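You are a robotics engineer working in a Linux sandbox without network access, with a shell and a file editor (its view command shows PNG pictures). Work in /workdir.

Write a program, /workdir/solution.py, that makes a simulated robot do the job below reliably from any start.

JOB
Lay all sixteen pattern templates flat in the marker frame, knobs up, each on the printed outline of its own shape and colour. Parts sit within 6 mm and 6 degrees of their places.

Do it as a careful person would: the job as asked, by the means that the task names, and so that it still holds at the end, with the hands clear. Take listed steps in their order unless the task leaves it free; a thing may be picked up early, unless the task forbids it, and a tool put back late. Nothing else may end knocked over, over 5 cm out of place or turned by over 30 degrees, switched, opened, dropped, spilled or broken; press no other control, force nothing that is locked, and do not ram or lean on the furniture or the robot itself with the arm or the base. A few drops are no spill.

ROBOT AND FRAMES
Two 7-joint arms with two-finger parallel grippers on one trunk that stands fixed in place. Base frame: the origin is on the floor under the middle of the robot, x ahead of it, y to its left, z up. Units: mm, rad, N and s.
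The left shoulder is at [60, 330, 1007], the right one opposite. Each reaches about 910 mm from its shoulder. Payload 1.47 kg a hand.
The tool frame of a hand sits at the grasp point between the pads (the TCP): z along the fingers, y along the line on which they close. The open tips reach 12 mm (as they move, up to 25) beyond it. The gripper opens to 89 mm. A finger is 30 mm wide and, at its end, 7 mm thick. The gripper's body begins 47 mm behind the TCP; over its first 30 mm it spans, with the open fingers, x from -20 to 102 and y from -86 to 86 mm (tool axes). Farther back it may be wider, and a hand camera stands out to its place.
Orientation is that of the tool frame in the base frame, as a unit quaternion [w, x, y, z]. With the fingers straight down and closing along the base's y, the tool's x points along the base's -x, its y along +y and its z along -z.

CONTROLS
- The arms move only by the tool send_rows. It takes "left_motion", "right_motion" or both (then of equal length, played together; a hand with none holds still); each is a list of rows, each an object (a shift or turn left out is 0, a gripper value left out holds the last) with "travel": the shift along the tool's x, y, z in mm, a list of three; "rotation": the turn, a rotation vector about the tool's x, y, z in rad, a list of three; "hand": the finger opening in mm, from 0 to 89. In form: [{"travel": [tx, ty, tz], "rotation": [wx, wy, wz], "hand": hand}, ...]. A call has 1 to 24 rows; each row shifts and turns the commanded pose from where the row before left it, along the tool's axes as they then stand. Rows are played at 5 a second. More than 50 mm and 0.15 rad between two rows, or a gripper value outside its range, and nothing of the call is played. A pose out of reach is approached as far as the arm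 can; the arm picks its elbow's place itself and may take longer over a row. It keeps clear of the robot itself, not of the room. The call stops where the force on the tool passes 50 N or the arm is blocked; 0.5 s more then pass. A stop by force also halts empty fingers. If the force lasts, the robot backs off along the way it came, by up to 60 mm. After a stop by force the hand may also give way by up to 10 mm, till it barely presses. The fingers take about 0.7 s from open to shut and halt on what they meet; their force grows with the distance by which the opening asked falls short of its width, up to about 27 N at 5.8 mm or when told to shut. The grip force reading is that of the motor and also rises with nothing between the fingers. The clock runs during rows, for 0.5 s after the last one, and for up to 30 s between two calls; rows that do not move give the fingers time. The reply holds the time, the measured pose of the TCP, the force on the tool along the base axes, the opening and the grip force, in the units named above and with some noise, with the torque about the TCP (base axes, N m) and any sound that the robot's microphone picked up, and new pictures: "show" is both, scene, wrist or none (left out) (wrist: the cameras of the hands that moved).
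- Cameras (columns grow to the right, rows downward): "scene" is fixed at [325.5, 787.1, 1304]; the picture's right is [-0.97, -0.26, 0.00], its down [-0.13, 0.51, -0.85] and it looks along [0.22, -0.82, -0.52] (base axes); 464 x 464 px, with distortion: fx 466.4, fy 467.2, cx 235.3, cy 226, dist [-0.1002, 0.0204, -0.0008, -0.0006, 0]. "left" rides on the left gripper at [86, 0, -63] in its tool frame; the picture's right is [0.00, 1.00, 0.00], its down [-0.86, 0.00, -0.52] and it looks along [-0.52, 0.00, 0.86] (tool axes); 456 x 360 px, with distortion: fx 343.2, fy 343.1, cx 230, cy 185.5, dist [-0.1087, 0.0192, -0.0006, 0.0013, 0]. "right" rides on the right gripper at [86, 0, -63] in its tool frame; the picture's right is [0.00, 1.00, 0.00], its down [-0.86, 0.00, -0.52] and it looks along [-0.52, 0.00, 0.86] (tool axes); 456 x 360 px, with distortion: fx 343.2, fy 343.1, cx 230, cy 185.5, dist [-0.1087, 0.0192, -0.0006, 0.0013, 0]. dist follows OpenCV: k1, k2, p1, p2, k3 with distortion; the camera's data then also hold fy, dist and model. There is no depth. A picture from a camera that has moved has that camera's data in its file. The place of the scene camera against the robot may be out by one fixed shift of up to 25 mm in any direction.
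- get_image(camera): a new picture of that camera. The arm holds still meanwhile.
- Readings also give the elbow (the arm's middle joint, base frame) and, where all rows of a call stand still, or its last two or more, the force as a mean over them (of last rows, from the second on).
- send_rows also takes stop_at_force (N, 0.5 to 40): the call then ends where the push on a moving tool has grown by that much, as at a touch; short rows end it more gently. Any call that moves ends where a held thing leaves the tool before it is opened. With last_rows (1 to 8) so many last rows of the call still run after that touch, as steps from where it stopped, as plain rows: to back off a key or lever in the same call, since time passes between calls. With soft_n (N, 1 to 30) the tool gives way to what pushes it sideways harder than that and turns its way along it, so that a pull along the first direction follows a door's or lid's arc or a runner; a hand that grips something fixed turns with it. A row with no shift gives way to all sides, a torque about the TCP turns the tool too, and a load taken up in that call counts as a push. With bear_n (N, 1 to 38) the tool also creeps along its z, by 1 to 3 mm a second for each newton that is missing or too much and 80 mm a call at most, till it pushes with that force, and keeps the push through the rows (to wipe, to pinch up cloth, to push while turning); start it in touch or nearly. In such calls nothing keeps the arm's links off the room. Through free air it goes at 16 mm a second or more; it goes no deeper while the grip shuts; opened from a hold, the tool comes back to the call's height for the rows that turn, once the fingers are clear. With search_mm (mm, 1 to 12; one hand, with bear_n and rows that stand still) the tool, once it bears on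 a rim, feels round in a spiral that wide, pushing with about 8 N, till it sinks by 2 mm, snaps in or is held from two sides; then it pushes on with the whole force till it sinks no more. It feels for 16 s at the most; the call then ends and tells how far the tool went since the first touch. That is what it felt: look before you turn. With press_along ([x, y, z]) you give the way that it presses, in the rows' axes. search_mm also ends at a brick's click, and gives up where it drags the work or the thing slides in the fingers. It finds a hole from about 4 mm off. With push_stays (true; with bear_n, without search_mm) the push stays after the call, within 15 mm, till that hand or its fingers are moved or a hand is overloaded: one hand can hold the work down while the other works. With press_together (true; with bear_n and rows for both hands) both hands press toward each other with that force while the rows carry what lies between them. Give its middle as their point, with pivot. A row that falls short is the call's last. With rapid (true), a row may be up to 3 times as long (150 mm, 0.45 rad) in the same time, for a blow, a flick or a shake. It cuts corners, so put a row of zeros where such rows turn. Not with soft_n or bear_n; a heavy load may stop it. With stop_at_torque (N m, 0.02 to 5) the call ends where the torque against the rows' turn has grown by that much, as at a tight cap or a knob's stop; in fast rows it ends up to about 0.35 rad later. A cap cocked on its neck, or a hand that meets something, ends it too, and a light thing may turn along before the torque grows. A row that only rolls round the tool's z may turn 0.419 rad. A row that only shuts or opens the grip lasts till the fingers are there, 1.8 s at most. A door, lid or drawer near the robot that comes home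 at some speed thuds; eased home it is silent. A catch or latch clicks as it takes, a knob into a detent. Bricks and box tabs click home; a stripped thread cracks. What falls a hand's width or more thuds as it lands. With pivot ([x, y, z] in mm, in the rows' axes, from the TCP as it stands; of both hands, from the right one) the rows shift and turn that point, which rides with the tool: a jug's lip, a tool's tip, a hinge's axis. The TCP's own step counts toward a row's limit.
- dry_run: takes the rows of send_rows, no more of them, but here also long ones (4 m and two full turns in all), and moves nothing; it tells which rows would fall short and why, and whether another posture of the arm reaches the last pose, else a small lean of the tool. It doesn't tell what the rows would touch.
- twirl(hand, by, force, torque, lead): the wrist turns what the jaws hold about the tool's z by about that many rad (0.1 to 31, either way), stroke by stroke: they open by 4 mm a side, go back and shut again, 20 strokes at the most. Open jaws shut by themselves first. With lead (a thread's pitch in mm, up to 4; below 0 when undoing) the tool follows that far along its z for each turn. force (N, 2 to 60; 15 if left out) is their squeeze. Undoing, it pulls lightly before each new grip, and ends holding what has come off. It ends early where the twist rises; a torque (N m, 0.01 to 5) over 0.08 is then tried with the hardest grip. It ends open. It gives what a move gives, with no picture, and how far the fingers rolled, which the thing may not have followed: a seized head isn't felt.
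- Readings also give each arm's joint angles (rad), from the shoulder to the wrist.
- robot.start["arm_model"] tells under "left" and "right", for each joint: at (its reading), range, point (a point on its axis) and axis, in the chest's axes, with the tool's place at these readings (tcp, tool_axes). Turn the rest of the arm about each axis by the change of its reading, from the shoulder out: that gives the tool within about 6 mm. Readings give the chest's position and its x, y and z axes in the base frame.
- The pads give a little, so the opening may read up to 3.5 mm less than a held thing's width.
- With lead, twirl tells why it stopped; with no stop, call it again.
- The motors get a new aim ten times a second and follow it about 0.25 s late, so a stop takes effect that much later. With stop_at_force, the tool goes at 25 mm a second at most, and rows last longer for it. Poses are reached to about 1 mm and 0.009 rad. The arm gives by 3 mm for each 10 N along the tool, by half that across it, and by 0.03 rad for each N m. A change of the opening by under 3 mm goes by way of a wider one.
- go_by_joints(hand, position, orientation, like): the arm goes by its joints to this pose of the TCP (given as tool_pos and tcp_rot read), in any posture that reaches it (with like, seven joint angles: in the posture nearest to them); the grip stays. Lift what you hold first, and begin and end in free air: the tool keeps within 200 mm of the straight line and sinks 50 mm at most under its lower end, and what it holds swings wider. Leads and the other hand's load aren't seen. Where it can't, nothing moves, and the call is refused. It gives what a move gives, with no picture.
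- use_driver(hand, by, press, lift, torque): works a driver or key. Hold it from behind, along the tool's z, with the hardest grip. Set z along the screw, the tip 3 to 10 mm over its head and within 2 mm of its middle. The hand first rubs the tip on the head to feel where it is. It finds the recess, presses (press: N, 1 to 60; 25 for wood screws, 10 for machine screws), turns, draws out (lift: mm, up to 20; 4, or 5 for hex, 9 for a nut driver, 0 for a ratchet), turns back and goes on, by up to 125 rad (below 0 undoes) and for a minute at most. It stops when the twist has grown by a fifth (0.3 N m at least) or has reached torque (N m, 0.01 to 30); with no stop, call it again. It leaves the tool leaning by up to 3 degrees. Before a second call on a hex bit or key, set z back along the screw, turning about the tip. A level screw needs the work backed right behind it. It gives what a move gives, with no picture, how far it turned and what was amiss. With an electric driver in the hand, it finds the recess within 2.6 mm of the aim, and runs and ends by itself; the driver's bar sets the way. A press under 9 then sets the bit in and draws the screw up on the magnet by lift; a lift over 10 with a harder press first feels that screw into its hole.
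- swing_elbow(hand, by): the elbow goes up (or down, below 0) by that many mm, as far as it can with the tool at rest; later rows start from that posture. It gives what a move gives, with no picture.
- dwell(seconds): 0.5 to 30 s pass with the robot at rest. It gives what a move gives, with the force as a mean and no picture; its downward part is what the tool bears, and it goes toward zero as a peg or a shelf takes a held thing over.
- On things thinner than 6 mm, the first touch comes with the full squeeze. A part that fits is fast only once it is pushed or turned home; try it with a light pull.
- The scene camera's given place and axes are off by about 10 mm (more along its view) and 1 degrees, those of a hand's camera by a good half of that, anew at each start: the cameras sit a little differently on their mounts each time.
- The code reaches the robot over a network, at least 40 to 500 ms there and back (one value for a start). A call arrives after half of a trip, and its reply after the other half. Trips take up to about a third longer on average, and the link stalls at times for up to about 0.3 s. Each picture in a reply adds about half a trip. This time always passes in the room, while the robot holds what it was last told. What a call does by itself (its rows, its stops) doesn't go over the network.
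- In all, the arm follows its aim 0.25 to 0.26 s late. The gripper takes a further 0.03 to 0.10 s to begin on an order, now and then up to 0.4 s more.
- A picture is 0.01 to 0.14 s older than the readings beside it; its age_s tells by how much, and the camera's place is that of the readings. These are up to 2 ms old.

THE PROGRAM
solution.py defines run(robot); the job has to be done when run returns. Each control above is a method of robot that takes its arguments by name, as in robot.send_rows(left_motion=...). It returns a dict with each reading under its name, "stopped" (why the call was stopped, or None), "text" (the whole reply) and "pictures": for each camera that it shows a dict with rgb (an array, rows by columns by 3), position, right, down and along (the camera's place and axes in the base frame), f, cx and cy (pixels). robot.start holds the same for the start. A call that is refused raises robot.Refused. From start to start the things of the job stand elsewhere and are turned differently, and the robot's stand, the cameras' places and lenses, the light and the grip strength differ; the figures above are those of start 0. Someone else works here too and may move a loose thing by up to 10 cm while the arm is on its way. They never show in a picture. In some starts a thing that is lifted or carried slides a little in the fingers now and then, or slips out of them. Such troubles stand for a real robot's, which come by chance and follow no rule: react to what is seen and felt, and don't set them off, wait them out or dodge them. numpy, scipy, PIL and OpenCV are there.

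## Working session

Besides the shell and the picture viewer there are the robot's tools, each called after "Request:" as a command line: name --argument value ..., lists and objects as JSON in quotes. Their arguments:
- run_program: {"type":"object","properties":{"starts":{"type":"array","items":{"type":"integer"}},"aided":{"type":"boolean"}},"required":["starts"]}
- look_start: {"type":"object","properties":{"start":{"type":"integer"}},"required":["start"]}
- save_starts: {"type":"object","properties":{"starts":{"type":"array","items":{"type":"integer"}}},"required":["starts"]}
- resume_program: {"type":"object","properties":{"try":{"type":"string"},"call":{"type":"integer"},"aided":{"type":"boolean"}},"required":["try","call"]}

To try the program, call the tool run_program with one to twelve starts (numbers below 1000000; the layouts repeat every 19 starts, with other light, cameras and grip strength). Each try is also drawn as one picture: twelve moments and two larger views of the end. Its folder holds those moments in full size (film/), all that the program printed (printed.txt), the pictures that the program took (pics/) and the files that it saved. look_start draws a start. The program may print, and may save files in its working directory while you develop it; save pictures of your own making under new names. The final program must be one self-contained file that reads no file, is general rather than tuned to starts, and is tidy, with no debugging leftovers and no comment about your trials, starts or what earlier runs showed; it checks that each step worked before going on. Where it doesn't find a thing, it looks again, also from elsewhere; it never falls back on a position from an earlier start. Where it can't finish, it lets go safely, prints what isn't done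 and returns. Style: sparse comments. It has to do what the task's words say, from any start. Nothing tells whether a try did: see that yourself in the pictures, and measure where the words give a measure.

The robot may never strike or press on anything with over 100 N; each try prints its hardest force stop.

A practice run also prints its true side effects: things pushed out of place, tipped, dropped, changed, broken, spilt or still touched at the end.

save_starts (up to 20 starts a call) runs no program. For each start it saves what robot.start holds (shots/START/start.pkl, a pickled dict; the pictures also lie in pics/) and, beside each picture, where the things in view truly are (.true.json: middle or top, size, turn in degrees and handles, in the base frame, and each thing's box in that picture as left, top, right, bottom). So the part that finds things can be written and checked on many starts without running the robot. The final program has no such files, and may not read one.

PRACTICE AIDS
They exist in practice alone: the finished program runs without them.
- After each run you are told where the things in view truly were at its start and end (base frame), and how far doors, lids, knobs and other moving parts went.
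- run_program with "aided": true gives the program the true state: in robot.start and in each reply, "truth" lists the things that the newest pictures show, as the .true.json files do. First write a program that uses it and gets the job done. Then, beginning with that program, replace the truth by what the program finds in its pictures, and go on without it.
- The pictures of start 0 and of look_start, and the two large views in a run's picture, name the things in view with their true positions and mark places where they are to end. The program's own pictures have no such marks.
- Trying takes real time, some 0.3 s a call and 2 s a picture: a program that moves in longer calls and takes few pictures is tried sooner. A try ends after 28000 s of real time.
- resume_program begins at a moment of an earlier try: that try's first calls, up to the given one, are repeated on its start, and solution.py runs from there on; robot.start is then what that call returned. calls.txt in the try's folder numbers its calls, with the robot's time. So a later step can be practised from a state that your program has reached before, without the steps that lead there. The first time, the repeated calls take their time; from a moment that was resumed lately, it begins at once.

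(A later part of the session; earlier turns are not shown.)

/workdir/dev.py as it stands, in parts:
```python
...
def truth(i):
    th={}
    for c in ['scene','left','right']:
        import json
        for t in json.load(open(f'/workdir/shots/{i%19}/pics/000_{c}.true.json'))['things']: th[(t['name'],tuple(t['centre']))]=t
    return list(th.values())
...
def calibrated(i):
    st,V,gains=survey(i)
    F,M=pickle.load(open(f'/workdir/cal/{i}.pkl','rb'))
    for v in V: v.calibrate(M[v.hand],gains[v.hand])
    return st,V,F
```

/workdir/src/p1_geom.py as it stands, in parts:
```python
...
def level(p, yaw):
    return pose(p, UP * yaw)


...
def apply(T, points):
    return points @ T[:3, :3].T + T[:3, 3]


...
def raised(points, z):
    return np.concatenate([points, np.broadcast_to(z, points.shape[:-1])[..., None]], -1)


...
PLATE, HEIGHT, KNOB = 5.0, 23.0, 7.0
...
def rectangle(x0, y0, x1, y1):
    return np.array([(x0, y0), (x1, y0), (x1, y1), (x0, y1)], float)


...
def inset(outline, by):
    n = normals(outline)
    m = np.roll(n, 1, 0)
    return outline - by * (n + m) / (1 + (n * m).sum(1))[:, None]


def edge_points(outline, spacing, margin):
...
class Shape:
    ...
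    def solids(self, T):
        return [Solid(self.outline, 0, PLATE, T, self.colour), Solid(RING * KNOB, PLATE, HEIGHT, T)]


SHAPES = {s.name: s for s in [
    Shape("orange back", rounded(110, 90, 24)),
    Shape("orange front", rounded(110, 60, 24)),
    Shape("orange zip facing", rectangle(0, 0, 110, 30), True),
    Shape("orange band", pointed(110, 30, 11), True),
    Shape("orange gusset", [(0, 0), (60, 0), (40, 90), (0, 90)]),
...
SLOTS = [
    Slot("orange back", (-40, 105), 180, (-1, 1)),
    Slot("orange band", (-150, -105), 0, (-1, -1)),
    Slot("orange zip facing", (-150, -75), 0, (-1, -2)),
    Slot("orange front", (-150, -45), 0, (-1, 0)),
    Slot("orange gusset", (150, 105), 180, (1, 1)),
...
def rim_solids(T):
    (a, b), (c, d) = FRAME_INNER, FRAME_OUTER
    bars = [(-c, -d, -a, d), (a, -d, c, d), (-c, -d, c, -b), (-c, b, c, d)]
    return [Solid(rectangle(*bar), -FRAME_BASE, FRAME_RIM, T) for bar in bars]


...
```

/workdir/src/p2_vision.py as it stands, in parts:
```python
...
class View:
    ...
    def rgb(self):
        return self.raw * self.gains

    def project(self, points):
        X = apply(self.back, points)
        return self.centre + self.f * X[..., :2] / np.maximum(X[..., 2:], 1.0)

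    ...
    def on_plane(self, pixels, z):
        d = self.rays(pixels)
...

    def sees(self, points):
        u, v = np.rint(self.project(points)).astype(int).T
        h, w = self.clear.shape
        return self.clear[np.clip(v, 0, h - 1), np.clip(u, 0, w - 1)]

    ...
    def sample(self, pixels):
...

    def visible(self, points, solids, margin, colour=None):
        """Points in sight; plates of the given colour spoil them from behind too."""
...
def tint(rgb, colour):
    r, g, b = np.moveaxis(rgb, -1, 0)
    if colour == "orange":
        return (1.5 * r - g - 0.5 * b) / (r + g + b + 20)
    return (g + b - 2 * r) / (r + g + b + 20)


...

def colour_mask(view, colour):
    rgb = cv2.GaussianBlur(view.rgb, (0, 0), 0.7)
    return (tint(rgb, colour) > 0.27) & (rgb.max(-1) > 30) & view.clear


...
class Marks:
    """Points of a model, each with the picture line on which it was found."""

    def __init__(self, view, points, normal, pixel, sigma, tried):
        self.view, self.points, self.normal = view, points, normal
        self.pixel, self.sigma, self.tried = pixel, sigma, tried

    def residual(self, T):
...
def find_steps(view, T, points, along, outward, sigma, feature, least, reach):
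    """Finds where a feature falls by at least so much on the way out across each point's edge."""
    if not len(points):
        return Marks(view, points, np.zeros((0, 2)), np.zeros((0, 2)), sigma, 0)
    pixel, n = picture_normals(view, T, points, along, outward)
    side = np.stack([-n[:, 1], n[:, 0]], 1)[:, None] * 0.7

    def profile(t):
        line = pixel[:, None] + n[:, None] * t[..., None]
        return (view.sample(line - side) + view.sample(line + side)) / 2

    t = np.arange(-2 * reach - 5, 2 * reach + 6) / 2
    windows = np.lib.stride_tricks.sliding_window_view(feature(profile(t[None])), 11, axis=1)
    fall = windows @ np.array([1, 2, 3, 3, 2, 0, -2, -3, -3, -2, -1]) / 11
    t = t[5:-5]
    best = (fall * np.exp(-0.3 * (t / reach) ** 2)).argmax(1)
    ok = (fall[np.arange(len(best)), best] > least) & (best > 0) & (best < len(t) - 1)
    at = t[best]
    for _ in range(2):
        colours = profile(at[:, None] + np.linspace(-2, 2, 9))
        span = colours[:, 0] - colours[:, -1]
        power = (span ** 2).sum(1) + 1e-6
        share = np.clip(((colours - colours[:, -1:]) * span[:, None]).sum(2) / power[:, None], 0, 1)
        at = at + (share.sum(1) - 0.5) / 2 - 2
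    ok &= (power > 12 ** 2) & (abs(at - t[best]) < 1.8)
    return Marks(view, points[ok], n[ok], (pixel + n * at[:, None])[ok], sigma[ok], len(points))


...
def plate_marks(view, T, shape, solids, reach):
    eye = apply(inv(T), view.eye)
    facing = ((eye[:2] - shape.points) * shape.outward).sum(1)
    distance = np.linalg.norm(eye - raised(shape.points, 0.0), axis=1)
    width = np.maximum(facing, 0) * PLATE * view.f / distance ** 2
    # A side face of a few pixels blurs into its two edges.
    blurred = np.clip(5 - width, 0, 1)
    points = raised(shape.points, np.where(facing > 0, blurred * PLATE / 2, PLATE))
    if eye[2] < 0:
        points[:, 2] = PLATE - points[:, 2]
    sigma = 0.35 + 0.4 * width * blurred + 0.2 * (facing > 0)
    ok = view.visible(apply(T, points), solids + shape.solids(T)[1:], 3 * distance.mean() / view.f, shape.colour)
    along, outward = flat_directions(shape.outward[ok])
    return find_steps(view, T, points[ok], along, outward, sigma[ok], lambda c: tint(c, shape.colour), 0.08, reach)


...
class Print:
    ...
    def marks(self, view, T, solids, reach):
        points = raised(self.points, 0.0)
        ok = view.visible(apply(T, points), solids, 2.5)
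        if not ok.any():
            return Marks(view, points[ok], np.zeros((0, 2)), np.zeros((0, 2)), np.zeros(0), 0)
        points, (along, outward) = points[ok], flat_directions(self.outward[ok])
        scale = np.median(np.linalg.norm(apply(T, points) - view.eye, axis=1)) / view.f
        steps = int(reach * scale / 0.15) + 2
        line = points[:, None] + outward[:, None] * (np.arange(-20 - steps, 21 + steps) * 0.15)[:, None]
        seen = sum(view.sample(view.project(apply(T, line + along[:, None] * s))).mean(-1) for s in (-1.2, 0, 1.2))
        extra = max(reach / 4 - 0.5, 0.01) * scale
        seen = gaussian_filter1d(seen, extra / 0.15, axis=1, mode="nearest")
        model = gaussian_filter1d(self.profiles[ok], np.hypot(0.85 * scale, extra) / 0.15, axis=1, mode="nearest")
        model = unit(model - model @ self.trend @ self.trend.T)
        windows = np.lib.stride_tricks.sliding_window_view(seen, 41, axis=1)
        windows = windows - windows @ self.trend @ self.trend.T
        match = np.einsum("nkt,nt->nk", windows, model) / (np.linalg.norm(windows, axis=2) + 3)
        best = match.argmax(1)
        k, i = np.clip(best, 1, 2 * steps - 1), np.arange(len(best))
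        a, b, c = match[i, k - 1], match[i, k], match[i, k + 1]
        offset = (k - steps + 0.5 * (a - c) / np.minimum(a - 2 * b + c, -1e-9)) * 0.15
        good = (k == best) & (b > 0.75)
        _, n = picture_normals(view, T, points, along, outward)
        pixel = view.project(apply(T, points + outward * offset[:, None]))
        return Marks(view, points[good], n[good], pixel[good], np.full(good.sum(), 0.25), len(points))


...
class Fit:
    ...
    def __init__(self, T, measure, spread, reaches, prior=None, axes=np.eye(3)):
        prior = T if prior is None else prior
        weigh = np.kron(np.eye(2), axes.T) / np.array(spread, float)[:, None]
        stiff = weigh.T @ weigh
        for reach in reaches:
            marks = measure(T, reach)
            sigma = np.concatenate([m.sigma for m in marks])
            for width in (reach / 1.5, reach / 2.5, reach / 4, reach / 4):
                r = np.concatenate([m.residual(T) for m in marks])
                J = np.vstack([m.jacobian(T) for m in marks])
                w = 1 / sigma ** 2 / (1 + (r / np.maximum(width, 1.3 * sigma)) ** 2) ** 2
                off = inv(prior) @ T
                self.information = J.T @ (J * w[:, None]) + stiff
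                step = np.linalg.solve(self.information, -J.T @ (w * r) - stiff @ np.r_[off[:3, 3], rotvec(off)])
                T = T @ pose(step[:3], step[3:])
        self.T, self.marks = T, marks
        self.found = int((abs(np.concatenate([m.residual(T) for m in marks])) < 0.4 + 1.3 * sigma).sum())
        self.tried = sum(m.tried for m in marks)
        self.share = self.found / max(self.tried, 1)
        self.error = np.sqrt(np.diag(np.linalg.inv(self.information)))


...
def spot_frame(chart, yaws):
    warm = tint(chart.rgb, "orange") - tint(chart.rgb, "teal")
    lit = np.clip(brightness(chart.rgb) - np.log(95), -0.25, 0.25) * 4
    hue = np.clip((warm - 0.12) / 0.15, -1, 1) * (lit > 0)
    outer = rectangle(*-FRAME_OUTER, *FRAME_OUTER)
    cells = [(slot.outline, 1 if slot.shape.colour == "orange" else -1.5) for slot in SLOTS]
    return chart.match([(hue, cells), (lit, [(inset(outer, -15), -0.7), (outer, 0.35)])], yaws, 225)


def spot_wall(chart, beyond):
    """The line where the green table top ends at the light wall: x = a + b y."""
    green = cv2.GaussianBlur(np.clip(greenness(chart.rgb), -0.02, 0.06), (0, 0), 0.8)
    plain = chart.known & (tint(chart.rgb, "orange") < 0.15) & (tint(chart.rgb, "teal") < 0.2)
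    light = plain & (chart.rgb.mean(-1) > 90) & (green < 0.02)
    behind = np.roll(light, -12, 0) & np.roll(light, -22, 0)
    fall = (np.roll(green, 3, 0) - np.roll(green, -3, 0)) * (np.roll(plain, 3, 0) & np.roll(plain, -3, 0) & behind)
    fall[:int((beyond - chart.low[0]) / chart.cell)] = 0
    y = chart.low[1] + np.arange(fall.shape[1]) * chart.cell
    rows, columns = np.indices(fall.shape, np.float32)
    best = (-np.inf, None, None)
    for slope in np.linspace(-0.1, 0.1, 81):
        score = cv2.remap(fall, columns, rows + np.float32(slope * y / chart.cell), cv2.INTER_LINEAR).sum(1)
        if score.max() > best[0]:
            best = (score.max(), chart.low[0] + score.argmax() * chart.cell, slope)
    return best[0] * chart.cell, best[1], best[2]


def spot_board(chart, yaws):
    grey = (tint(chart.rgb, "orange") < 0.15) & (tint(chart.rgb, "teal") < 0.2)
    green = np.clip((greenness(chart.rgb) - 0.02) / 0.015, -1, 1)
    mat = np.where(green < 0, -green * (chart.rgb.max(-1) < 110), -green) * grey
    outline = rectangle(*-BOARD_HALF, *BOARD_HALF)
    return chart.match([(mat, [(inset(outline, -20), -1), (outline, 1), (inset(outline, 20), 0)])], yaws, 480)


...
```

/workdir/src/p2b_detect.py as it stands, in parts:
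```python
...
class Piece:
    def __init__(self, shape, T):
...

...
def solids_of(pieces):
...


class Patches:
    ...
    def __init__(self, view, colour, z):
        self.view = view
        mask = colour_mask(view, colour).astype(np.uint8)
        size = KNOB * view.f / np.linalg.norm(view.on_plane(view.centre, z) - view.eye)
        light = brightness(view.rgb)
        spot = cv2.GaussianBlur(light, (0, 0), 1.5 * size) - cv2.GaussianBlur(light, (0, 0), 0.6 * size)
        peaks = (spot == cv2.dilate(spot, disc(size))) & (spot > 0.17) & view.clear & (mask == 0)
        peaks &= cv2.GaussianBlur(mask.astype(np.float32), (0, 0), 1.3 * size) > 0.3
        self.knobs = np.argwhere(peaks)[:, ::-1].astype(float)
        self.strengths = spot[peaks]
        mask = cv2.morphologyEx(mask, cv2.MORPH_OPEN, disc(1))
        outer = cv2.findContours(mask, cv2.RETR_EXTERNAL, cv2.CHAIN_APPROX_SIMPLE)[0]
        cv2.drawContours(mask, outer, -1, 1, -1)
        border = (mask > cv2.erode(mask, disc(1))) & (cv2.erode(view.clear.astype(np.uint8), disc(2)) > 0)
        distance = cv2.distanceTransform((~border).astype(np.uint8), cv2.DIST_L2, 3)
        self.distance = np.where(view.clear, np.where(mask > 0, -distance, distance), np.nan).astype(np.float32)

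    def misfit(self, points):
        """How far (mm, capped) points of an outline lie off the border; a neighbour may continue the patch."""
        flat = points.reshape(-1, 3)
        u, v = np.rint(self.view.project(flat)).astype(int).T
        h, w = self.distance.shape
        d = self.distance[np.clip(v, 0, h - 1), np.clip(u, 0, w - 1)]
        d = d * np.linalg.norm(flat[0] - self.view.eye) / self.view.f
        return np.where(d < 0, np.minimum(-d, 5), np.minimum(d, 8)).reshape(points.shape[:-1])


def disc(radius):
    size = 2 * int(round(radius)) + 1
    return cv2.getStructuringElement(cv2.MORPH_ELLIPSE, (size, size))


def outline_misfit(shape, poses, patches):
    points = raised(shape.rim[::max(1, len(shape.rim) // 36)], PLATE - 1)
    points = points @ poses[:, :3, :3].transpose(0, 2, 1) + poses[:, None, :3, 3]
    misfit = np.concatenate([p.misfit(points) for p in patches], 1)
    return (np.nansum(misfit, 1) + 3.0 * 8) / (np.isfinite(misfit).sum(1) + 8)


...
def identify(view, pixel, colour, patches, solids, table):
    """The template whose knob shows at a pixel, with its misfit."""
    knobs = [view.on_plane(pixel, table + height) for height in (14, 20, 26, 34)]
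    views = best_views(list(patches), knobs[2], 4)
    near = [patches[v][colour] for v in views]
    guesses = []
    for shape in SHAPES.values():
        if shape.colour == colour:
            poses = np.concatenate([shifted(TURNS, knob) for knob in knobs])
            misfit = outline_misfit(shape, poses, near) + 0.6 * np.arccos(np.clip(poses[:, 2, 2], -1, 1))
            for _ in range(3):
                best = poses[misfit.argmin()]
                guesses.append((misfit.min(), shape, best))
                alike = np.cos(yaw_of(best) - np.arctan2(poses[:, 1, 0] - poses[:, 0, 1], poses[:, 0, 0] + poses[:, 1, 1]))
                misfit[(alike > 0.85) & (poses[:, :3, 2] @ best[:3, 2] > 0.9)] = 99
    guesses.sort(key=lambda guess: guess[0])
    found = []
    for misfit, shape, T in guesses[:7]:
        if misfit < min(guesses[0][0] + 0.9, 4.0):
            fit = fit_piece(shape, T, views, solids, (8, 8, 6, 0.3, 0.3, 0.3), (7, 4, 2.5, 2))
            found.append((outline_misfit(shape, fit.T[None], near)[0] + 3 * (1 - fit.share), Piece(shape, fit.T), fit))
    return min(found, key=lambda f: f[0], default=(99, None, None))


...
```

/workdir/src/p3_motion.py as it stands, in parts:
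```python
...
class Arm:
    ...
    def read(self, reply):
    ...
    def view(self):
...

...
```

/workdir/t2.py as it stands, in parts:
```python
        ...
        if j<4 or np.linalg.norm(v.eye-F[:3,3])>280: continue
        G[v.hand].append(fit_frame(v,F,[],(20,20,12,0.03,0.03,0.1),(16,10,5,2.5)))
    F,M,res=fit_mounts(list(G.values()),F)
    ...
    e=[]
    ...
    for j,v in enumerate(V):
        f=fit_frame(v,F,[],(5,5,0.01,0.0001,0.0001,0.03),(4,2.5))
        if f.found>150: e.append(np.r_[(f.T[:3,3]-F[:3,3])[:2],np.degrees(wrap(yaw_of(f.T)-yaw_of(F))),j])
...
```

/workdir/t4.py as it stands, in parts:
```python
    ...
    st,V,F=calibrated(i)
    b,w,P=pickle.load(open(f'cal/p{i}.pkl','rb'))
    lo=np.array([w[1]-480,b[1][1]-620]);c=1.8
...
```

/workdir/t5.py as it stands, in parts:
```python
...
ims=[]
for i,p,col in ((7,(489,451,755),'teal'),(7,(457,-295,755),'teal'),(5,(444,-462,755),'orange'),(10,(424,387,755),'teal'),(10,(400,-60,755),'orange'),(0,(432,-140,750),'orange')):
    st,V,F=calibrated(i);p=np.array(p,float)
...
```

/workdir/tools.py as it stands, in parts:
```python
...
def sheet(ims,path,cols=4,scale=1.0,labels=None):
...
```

View /workdir/v/a.png

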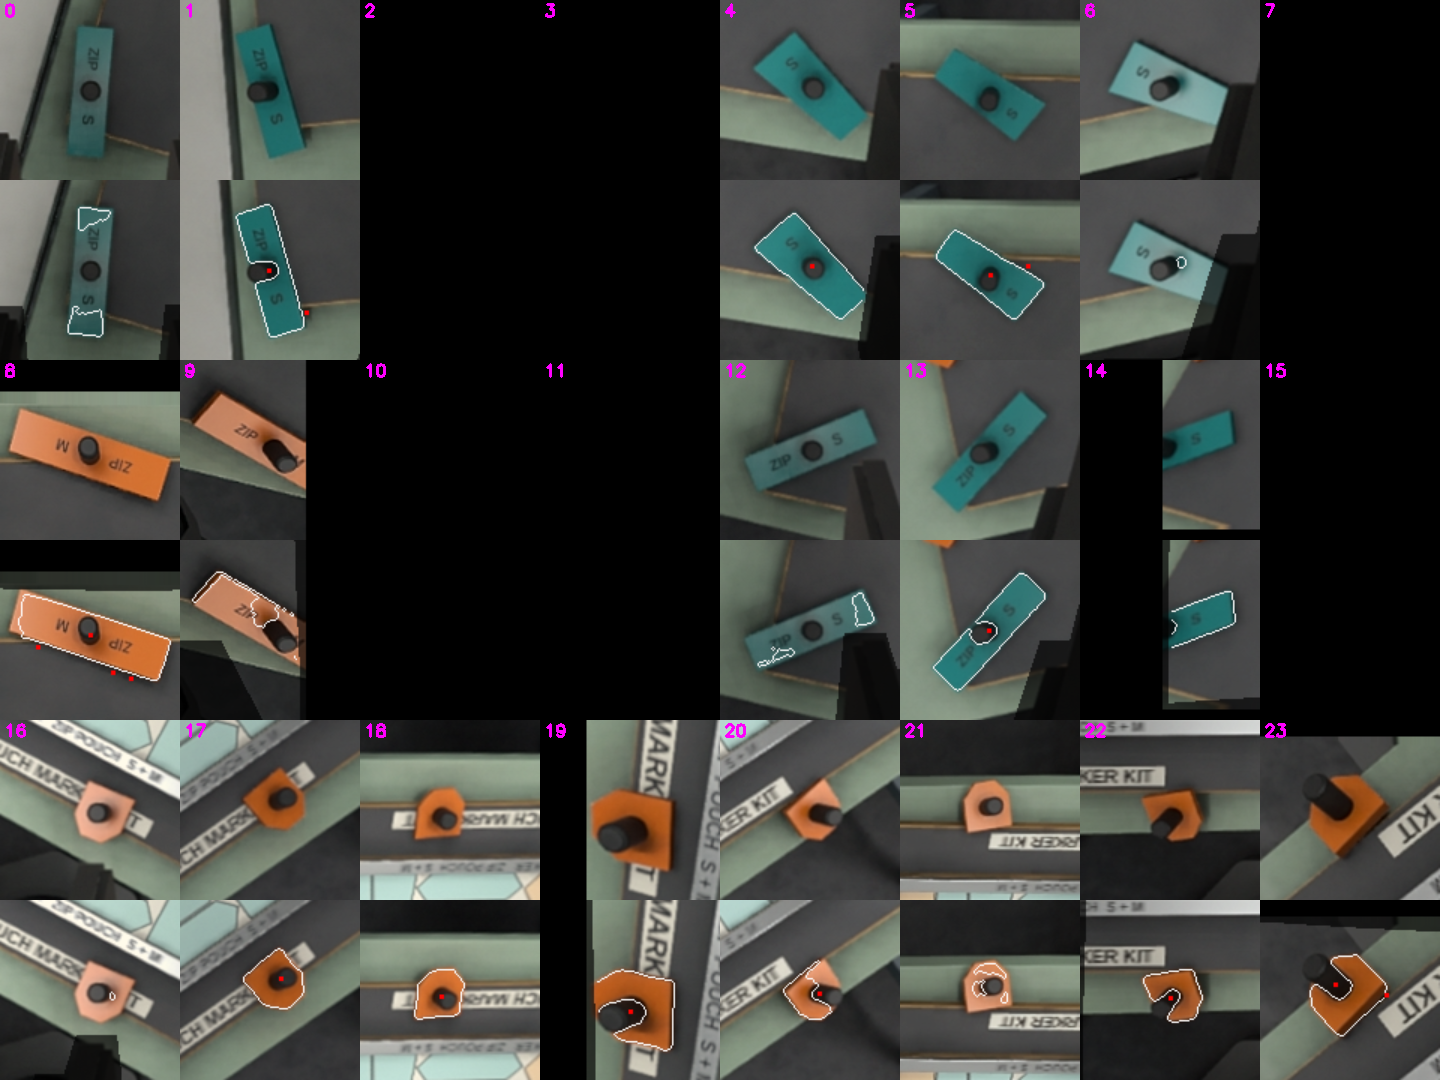

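```bash
cd /workdir; cat > t6.py <<'E'
from dev import *
S={}
def add(k,v,pts,sol):
    ok=v.visible(pts,sol,3)
    if ok.any(): S.setdefault(k,[]).append(v.sample(v.project(pts[ok])[None])[0])
for i in range(19):
    st,V,F=calibrated(i)
    b,w,P=pickle.load(open(f'cal/p{i}.pkl','rb'))
    P=[Piece(SHAPES[n],T) for n,T in P];B=level((*b[1],752),b[2])
    sol=solids_of(P)+rim_solids(F)
    for v in V:
        for p in P:
            pts=edge_points(inset(p.shape.outline,4),12,3)[0]
            add(p.shape.colour,v,apply(p.T,raised(pts,5.)),p.solids()[1:])
        for s in SLOTS:
            add('print '+s.shape.colour,v,apply(F,raised(edge_points(inset(s.outline,6),20,3)[0],0.)),sol)
        add('mat',v,apply(B,raised(edge_points(rectangle(-150,-400,150,-200),20,3)[0],0.)),sol)
        add('table',v,apply(B,raised(edge_points(rectangle(-180,-452,180,452),20,3)[0],-12.)),sol)
        add('edge',v,apply(B,raised(edge_points(rectangle(-169,-439,169,439),20,3)[0],0.)),sol)
        add('side',v,np.array([[w[1]-x,y,740] for x in range(50,400,40) for y in (-660,-700)],float),sol)
S={k:np.vstack(v) for k,v in S.items()}
pickle.dump(S,open('cal/colours.pkl','wb'))
cols={'orange':(255,90,0),'teal':(0,200,200),'print orange':(255,255,0),'print teal':(80,80,255),'mat':(150,150,150),'table':(0,255,0),'edge':(255,0,255),'side':(255,255,255)}
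ims=[]
for fx,fy in ((lambda r,g,b:(r-g)*2.2+250,lambda r,g,b:(g-b)*2.2+250),(lambda r,g,b:(r-g)*2.2+250,lambda r,g,b:(r+g+b)*.8),):
    im=np.zeros((640,640,3),np.uint8)
    for k,c in cols.items():
        X=S[k][np.random.permutation(len(S[k]))[:9000]]
        u=np.clip(fx(*X.T),0,639).astype(int);v=np.clip(639-fy(*X.T),0,639).astype(int)
        im[v,u]=c
    for t in range(-100,200,20): im[630:,int(250+2.2*t)%640]=255
    im[:,250]=60
    ims.append(im)
ims[0][639-250]=60
sheet(ims,'v/a.png',2)
for k,X in S.items(): print(k,len(X),np.median(X,0))
E
python t6.py
```

```text
orange 16474 [185.84  96.69  36.  ]
teal 12101 [ 38.47 111.76 109.61]
print orange 30633 [196.94 172.8  140.87]
print teal 25292 [155.48 181.4  173.49]
mat 3466 [72. 72. 72.]
table 8977 [102.58 114.75  99.38]
edge 9179 [96.66 96.   81.  ]
side 500 [154.7  143.05 120.  ]
```

View /workdir/v/a.png

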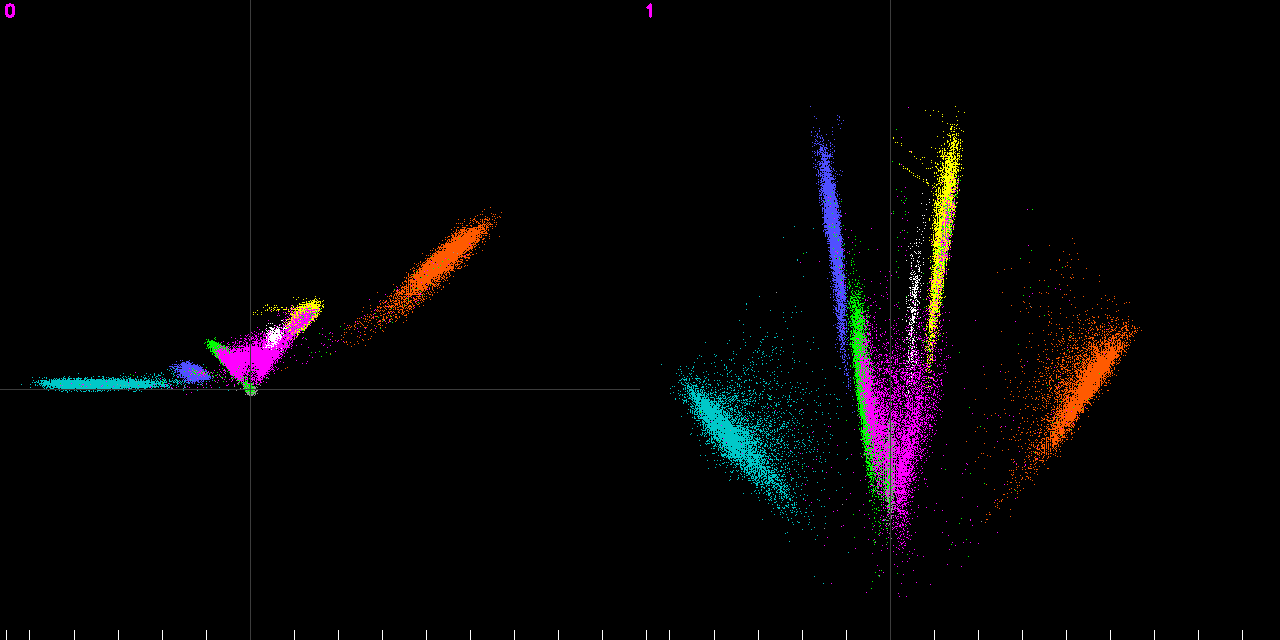

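```bash
cd /workdir; python - <<'E'
s=open('src/p2_vision.py').read()
def rep(a,b,n=1):
    global s
    assert s.count(a)>=1,a
    s=s.replace(a,b)
rep('''    if colour == "orange":
        return (1.5 * r - g - 0.5 * b) / (r + g + b + 20)
    return (g + b - 2 * r) / (r + g + b + 20)
''','''    return (1.3 * r - 1.95 * g + 0.65 * b if colour == "orange" else b - r) / (r + g + b + 30)


def coloured(rgb):
    return np.maximum(tint(rgb, "orange"), tint(rgb, "teal")) > 0.05
''')
rep("(tint(rgb, colour) > 0.27) & (rgb.max(-1) > 30) & view.clear","(tint(rgb, colour) > 0.065) & (rgb.max(-1) > 30) & view.clear")
rep("lambda c: tint(c, shape.colour), 0.08, reach)","lambda c: tint(c, shape.colour), 0.03, reach)")
rep('''    warm = tint(chart.rgb, "orange") - tint(chart.rgb, "teal")
''','''    warm = chart.rgb @ (3.5, -2, -1.5) / (chart.rgb.sum(-1) + 20)
''')
rep('''chart.known & (tint(chart.rgb, "orange") < 0.15) & (tint(chart.rgb, "teal") < 0.2)''','''chart.known & ~coloured(chart.rgb)''')
rep('''    grey = (tint(chart.rgb, "orange") < 0.15) & (tint(chart.rgb, "teal") < 0.2)
''','')
rep("-green) * grey","-green) * ~coloured(chart.rgb)")
rep('''    def __init__(self, view, points, normal, pixel, sigma, tried):
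        self.view, self.points, self.normal = view, points, normal
        self.pixel, self.sigma, self.tried = pixel, sigma, tried
''','''    def __init__(self, view, points=np.zeros((0, 3)), normal=np.zeros((0, 2)), pixel=np.zeros((0, 2)),
                 sigma=np.zeros(0), tried=0, reach=2):
        self.view, self.points, self.normal = view, points, normal
        self.pixel, self.sigma, self.tried = pixel, sigma, tried
        self.reach = np.full(len(points), reach)
''')
rep('''        return Marks(view, points, np.zeros((0, 2)), np.zeros((0, 2)), sigma, 0)
''','''        return Marks(view)
    reach = max(2, round(reach / view.scale(apply(T, points))))
''')
rep("(pixel + n * at[:, None])[ok], sigma[ok], len(points))","(pixel + n * at[:, None])[ok], sigma[ok], len(points), reach)")
rep('''    def sees(self, points):''','''    def scale(self, points):
        """Millimetres to a pixel at these points."""
        return np.median(np.linalg.norm(points - self.eye, axis=-1)) / self.f

    def sees(self, points):''')
rep("return Marks(view, points[ok], np.zeros((0, 2)), np.zeros((0, 2)), np.zeros(0), 0)","return Marks(view)")
rep('''        scale = np.median(np.linalg.norm(apply(T, points) - view.eye, axis=1)) / view.f
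''','''        scale = view.scale(apply(T, points))
        reach = max(2.0, reach / scale)
''')
rep("np.full(good.sum(), 0.25), len(points))","np.full(good.sum(), 0.25), len(points), reach)")
rep('''            for width in (reach / 1.5, reach / 2.5, reach / 4, reach / 4):''','''            for width in np.concatenate([m.reach for m in marks]) / np.array([[1.5], [2.5], [4], [4]]):''')
open('src/p2_vision.py','w').write(s)
s=open('src/p2b_detect.py').read()
rep('''    misfit = np.concatenate([p.misfit(points) for p in patches], 1)
    return (np.nansum(misfit, 1) + 3.0 * 8) / (np.isfinite(misfit).sum(1) + 8)
''','''    misfit = np.array([p.misfit(points) for p in patches])
    misfit = (np.nansum(misfit, 2) + 3.0 * 3) / (np.isfinite(misfit).sum(2) + 3)
    return np.average(np.sort(misfit, 0), 0, 0.55 ** np.arange(len(patches)))
''')
rep("d = d * np.linalg.norm(flat[0] - self.view.eye) / self.view.f","d = d * self.view.scale(flat[:50])")
rep("size = KNOB * view.f / np.linalg.norm(view.on_plane(view.centre, z) - view.eye)","size = np.clip(KNOB / view.scale(view.on_plane(view.centre, z)), 4, 16)")
rep("(7, 4, 2.5, 2))","(7, 4, 2, 1))")
open('src/p2b_detect.py','w').write(s)
E
sed -i 's/(16,10,5,2.5)/(12,7,3.5,1.5)/; s/(4,2.5))/(3,1.5))/' t2.py; python t2.py 3 4 5; python t3.py $(seq 0 18)
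```

```text
3 1.7 [511.35  -4.99 760.07] -88.6 [511.0, -5.0, 758.0] -89.0 0.24 rms [0.16 0.12 0.03] max [0.35 0.35 0.1 ] [-0.58 -0.43  0.07 -0.01]
4 1.6 [614.55 -32.5  760.04] -93.2 [615.0, -32.0, 758.0] -93.0 0.28 rms [0.15 0.19 0.03] max [0.41 0.61 0.06] [-0.08 -0.14 -0.5  -0.5 ]
5 1.7 [ 659.55 -125.62  760.25] -3.9 [660.0, -125.0, 758.0] -4.0 0.21 rms [0.19 0.14 0.01] max [0.47 0.35 0.03] [ 0.19 -0.18 -0.3  -0.57]
0 board 62770 [12.34 -1.42] -1.0 wall [ 34.37 845.     0.  ] n 16 3.0 8.7
1 board 63749 [11.71 -0.5 ] -1.0 wall [ 33.58 744.5    0.  ] n 16 2.8 8.3
2 board 62238 [11.78 -0.23] 0.0 wall [ 32.44 845.     0.  ] n 16 2.8 7.7
3 board 66884 [10.65 -1.01] 1.5 wall [ 32.34 744.5    0.  ] n 16 2.8 7.1
4 board 61609 [-90.55   8.5 ] -0.5 wall [ 26.45 744.5    0.  ] n 15 2.6 6.0
5 board 62800 [-45.55  29.62] 1.0 wall [ 33.41 845.     0.  ] n 16 2.5 8.4
    orange tab [628.61 349.39 748.33] yaw -86.7 tilt 32.7 mis 2.19 0.89 | ('orange tab', 94.0, 32, 739.0)
6 board 50362 [-54.05  -5.68] -0.5 wall [ 32.88 744.5    0.  ] n 15 2.7 6.7
    teal band [335.96 448.09 746.41] yaw -104.3 tilt 34.3 mis 2.03 0.89 | ('teal band', 76.0, 37, 740.0)
    orange band [355.42 226.48 751.56] yaw -43.0 tilt 1.2 mis 2.08 0.88 | ('orange band', 137.0, 0, 752.0)
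7 board 61013 [-41.54   5.92] -1.0 wall [ 30.09 843.5    0.  ] n 16 2.6 7.7
8 board 71418 [10.57  0.66] -1.5 wall [ 32.93 894.5    0.  ] n 16 2.8 9.8
    teal gusset [ 853.85 -407.56  749.13] yaw -20.2 tilt 28.7 mis 1.94 0.96 | ('teal gusset', -23.0, 30, 734.0)
9 board 65676 [12.65  1.47] 0.5 wall [ 31.14 744.5    0.  ] n 16 2.7 7.3
    orange tab [558.46 324.37 752.71] yaw 81.3 tilt 0.4 mis 2.27 0.95 | ('orange tab', -99.0, 0, 752.0)
    teal zip facing [340.45 263.88 746.56] yaw 102.7 tilt 1.6 mis 1.13 0.98 | ('teal zip facing', 103.0, 0, 752.0)
10 board 58898 [10.93 -1.12] 1.0 wall [ 31.08 794.     0.  ] n 16 2.7 8.6
11 board 64600 [11.99 -1.93] -1.0 wall [ 32.01 744.5    0.  ] n 16 2.6 7.4
    teal gusset [ 349.55 -350.44  748.96] yaw 58.1 tilt 0.5 mis 1.24 0.99 | ('teal gusset', 58.0, 0, 752.0)
12 board 68348 [12.13 -0.72] -0.5 wall [ 33.74 744.5    0.  ] n 16 2.7 11.5
13 board 64968 [11.27  0.8 ] -0.5 wall [ 34.51 744.5    0.  ] n 15 2.7 8.7
    orange band [381.9  195.01 752.16] yaw -1.0 tilt 1.8 mis 2.06 0.99 | ('orange band', 179.0, 0, 752.0)
14 board 74259 [11.   -1.12] -0.5 wall [ 32.04 845.     0.  ] n 16 2.8 8.9
15 board 63550 [11.49 -1.65] -1.0 wall [ 27.12 794.     0.  ] n 15 2.6 8.6
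16 board 62501 [12.64 -0.04] -3.0 wall [ 30.76 744.5    0.  ] n 15 2.9 6.4
    teal gusset [ 353.28 -352.49  744.06] yaw -127.4 tilt 1.9 mis 2.03 1.0 | ('teal gusset', -128.0, 0, 752.0)
17 board 70412 [11.85  0.82] 0.0 wall [ 29.43 744.5    0.  ] n 16 2.5 9.1
    orange tab [387.03 342.7  751.78] yaw -144.5 tilt 1.5 mis 2.22 0.98 | ('orange tab', 36.0, 0, 752.0)
18 board 61708 [  8.77 -47.07] 0.0 wall [ 28.8 894.5   0. ] n 16 2.4 8.3
```

```bash
cd /workdir; python - <<'E'
s=open('t5.py').read()
a=s.index('for i,p,col in');b=s.index('\n',a)
s=s[:a]+"for i,p,col in eval(sys.argv[1]):"+s[b:]
open('t5.py','w').write(s)
E
python - <<'E'
from dev import *
for i in (4,13,15,16,6):
    b,w,P=pickle.load(open(f'cal/p{i}.pkl','rb'))
    print(i,[(k['name'],k['centre']) for k in truth(i)[1:] if min(np.linalg.norm(T[:2,3]-k['centre'][:2]) for n,T in P)>15],[T[:2,3] for n,T in P if 'tab' in n])
E
python t5.py "((17,(387,342,755),'orange'),(13,(382,195,755),'orange'),(9,(558,324,755),'orange'),(13,(333,-36,750),'orange'))"
```

```text
4 [] [array([384.95, 304.94])]
13 [] [array([335.92, 415.98])]
15 [('orange zip facing template', [393.0, -319.0, 760.0])] [array([ 730.28, -156.66]), array([619.6 , 180.27])]
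16 [] [array([472.46, 414.87])]
6 [('teal zip facing template', [351.0, 330.0, 763.0])] [array([444.  , 444.35]), array([344.86, -75.15])]
```

View /workdir/v/a.png

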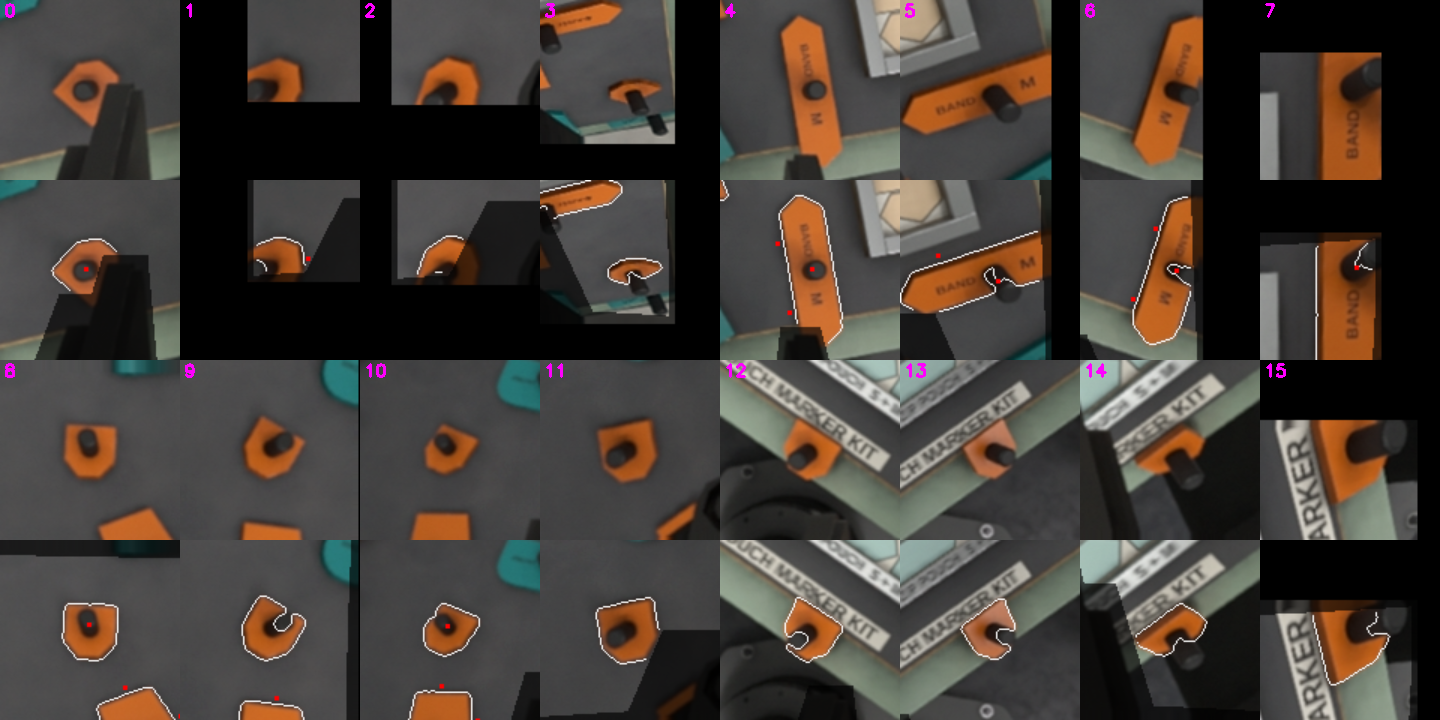

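```bash
cd /workdir; python - <<'E'
s=open('src/p2_vision.py').read()
def rep(a,b,n=1):
    global s
    assert s.count(a)>=1,a
    s=s.replace(a,b)
rep('''    return (tint(rgb, colour) > 0.065) & (rgb.max(-1) > 30) & view.clear
''','''    chroma = tint(rgb, colour) * (rgb.sum(-1) + 30)
    return (tint(rgb, colour) > 0.065) & (chroma > np.maximum(0.42 * cv2.dilate(chroma, disc(3)), 14)) & view.clear
''')
rep('''def colour_mask(''','''def disc(radius):
    size = 2 * int(round(radius)) + 1
    return cv2.getStructuringElement(cv2.MORPH_ELLIPSE, (size, size))


def colour_mask(''')
open('src/p2_vision.py','w').write(s)
s=open('src/p2b_detect.py').read()
rep('''def disc(radius):
    size = 2 * int(round(radius)) + 1
    return cv2.getStructuringElement(cv2.MORPH_ELLIPSE, (size, size))


''','')
rep('''        border = (mask > cv2.erode(mask, disc(1))) & (cv2.erode(view.clear.astype(np.uint8), disc(2)) > 0)
''','''        near = cv2.dilate(peaks.astype(np.uint8), disc(2.5 * size)) > 0
        knob = cv2.morphologyEx((near & (light < np.log(62))).astype(np.uint8), cv2.MORPH_OPEN, disc(size / 2))
        clear = view.clear & (cv2.dilate(knob, disc(2)) == 0)
        border = (mask > cv2.erode(mask, disc(1))) & (cv2.erode(clear.astype(np.uint8), disc(2)) > 0)
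''')
rep("np.where(view.clear, np.where(mask > 0","np.where(clear, np.where(mask > 0")
open('src/p2b_detect.py','w').write(s)
E
python t3.py $(seq 0 18) | cut -c1-150
```

```text
0 board 62770 [12.34 -1.42] -1.0 wall [ 34.37 845.     0.  ] n 16 2.6 5.8
1 board 63749 [11.71 -0.5 ] -1.0 wall [ 33.58 744.5    0.  ] n 16 2.9 5.4
2 board 62238 [11.78 -0.23] 0.0 wall [ 32.44 845.     0.  ] n 16 2.6 5.2
3 board 66884 [10.65 -1.01] 1.5 wall [ 32.34 744.5    0.  ] n 16 2.4 5.0
4 board 61609 [-90.55   8.5 ] -0.5 wall [ 26.45 744.5    0.  ] n 16 2.3 4.6
5 board 62800 [-45.55  29.62] 1.0 wall [ 33.41 845.     0.  ] n 16 2.5 5.2
6 board 50362 [-54.05  -5.68] -0.5 wall [ 32.88 744.5    0.  ] n 15 2.6 4.2
7 board 61013 [-41.54   5.92] -1.0 wall [ 30.09 843.5    0.  ] n 16 3.0 5.3
8 board 71418 [10.57  0.66] -1.5 wall [ 32.93 894.5    0.  ] n 16 2.6 5.6
    teal back [ 655.56 -561.13  739.51] yaw -83.5 tilt 3.2 mis 2.2 0.8 | ('teal back', -83.0, 0, 740.0)
    teal gusset [ 853.85 -407.56  749.13] yaw -20.2 tilt 28.7 mis 1.35 0.96 | ('teal gusset', -23.0, 30, 734.0)
9 board 65676 [12.65  1.47] 0.5 wall [ 31.14 744.5    0.  ] n 16 2.5 4.4
    teal zip facing [340.28 263.93 745.49] yaw 102.7 tilt 2.0 mis 0.75 0.98 | ('teal zip facing', 103.0, 0, 752.0)
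10 board 58898 [10.93 -1.12] 1.0 wall [ 31.08 794.     0.  ] n 16 2.5 5.1
11 board 64600 [11.99 -1.93] -1.0 wall [ 32.01 744.5    0.  ] n 16 2.6 4.7
    teal gusset [ 349.81 -350.77  747.6 ] yaw 58.1 tilt 0.5 mis 0.54 0.98 | ('teal gusset', 58.0, 0, 752.0)
12 board 68348 [12.13 -0.72] -0.5 wall [ 33.74 744.5    0.  ] n 16 2.6 5.8
13 board 64968 [11.27  0.8 ] -0.5 wall [ 34.51 744.5    0.  ] n 16 2.5 4.6
14 board 74259 [11.   -1.12] -0.5 wall [ 32.04 845.     0.  ] n 16 2.5 5.1
15 board 63550 [11.49 -1.65] -1.0 wall [ 27.12 794.     0.  ] n 16 2.4 4.8
16 board 62501 [12.64 -0.04] -3.0 wall [ 30.76 744.5    0.  ] n 15 2.3 4.6
    teal gusset [ 353.43 -353.08  742.75] yaw -127.3 tilt 2.0 mis 1.05 1.0 | ('teal gusset', -128.0, 0, 752.0)
17 board 70412 [11.85  0.82] 0.0 wall [ 29.43 744.5    0.  ] n 16 2.6 5.0
18 board 61708 [  8.77 -47.07] 0.0 wall [ 28.8 894.5   0. ] n 16 2.5 5.3
```

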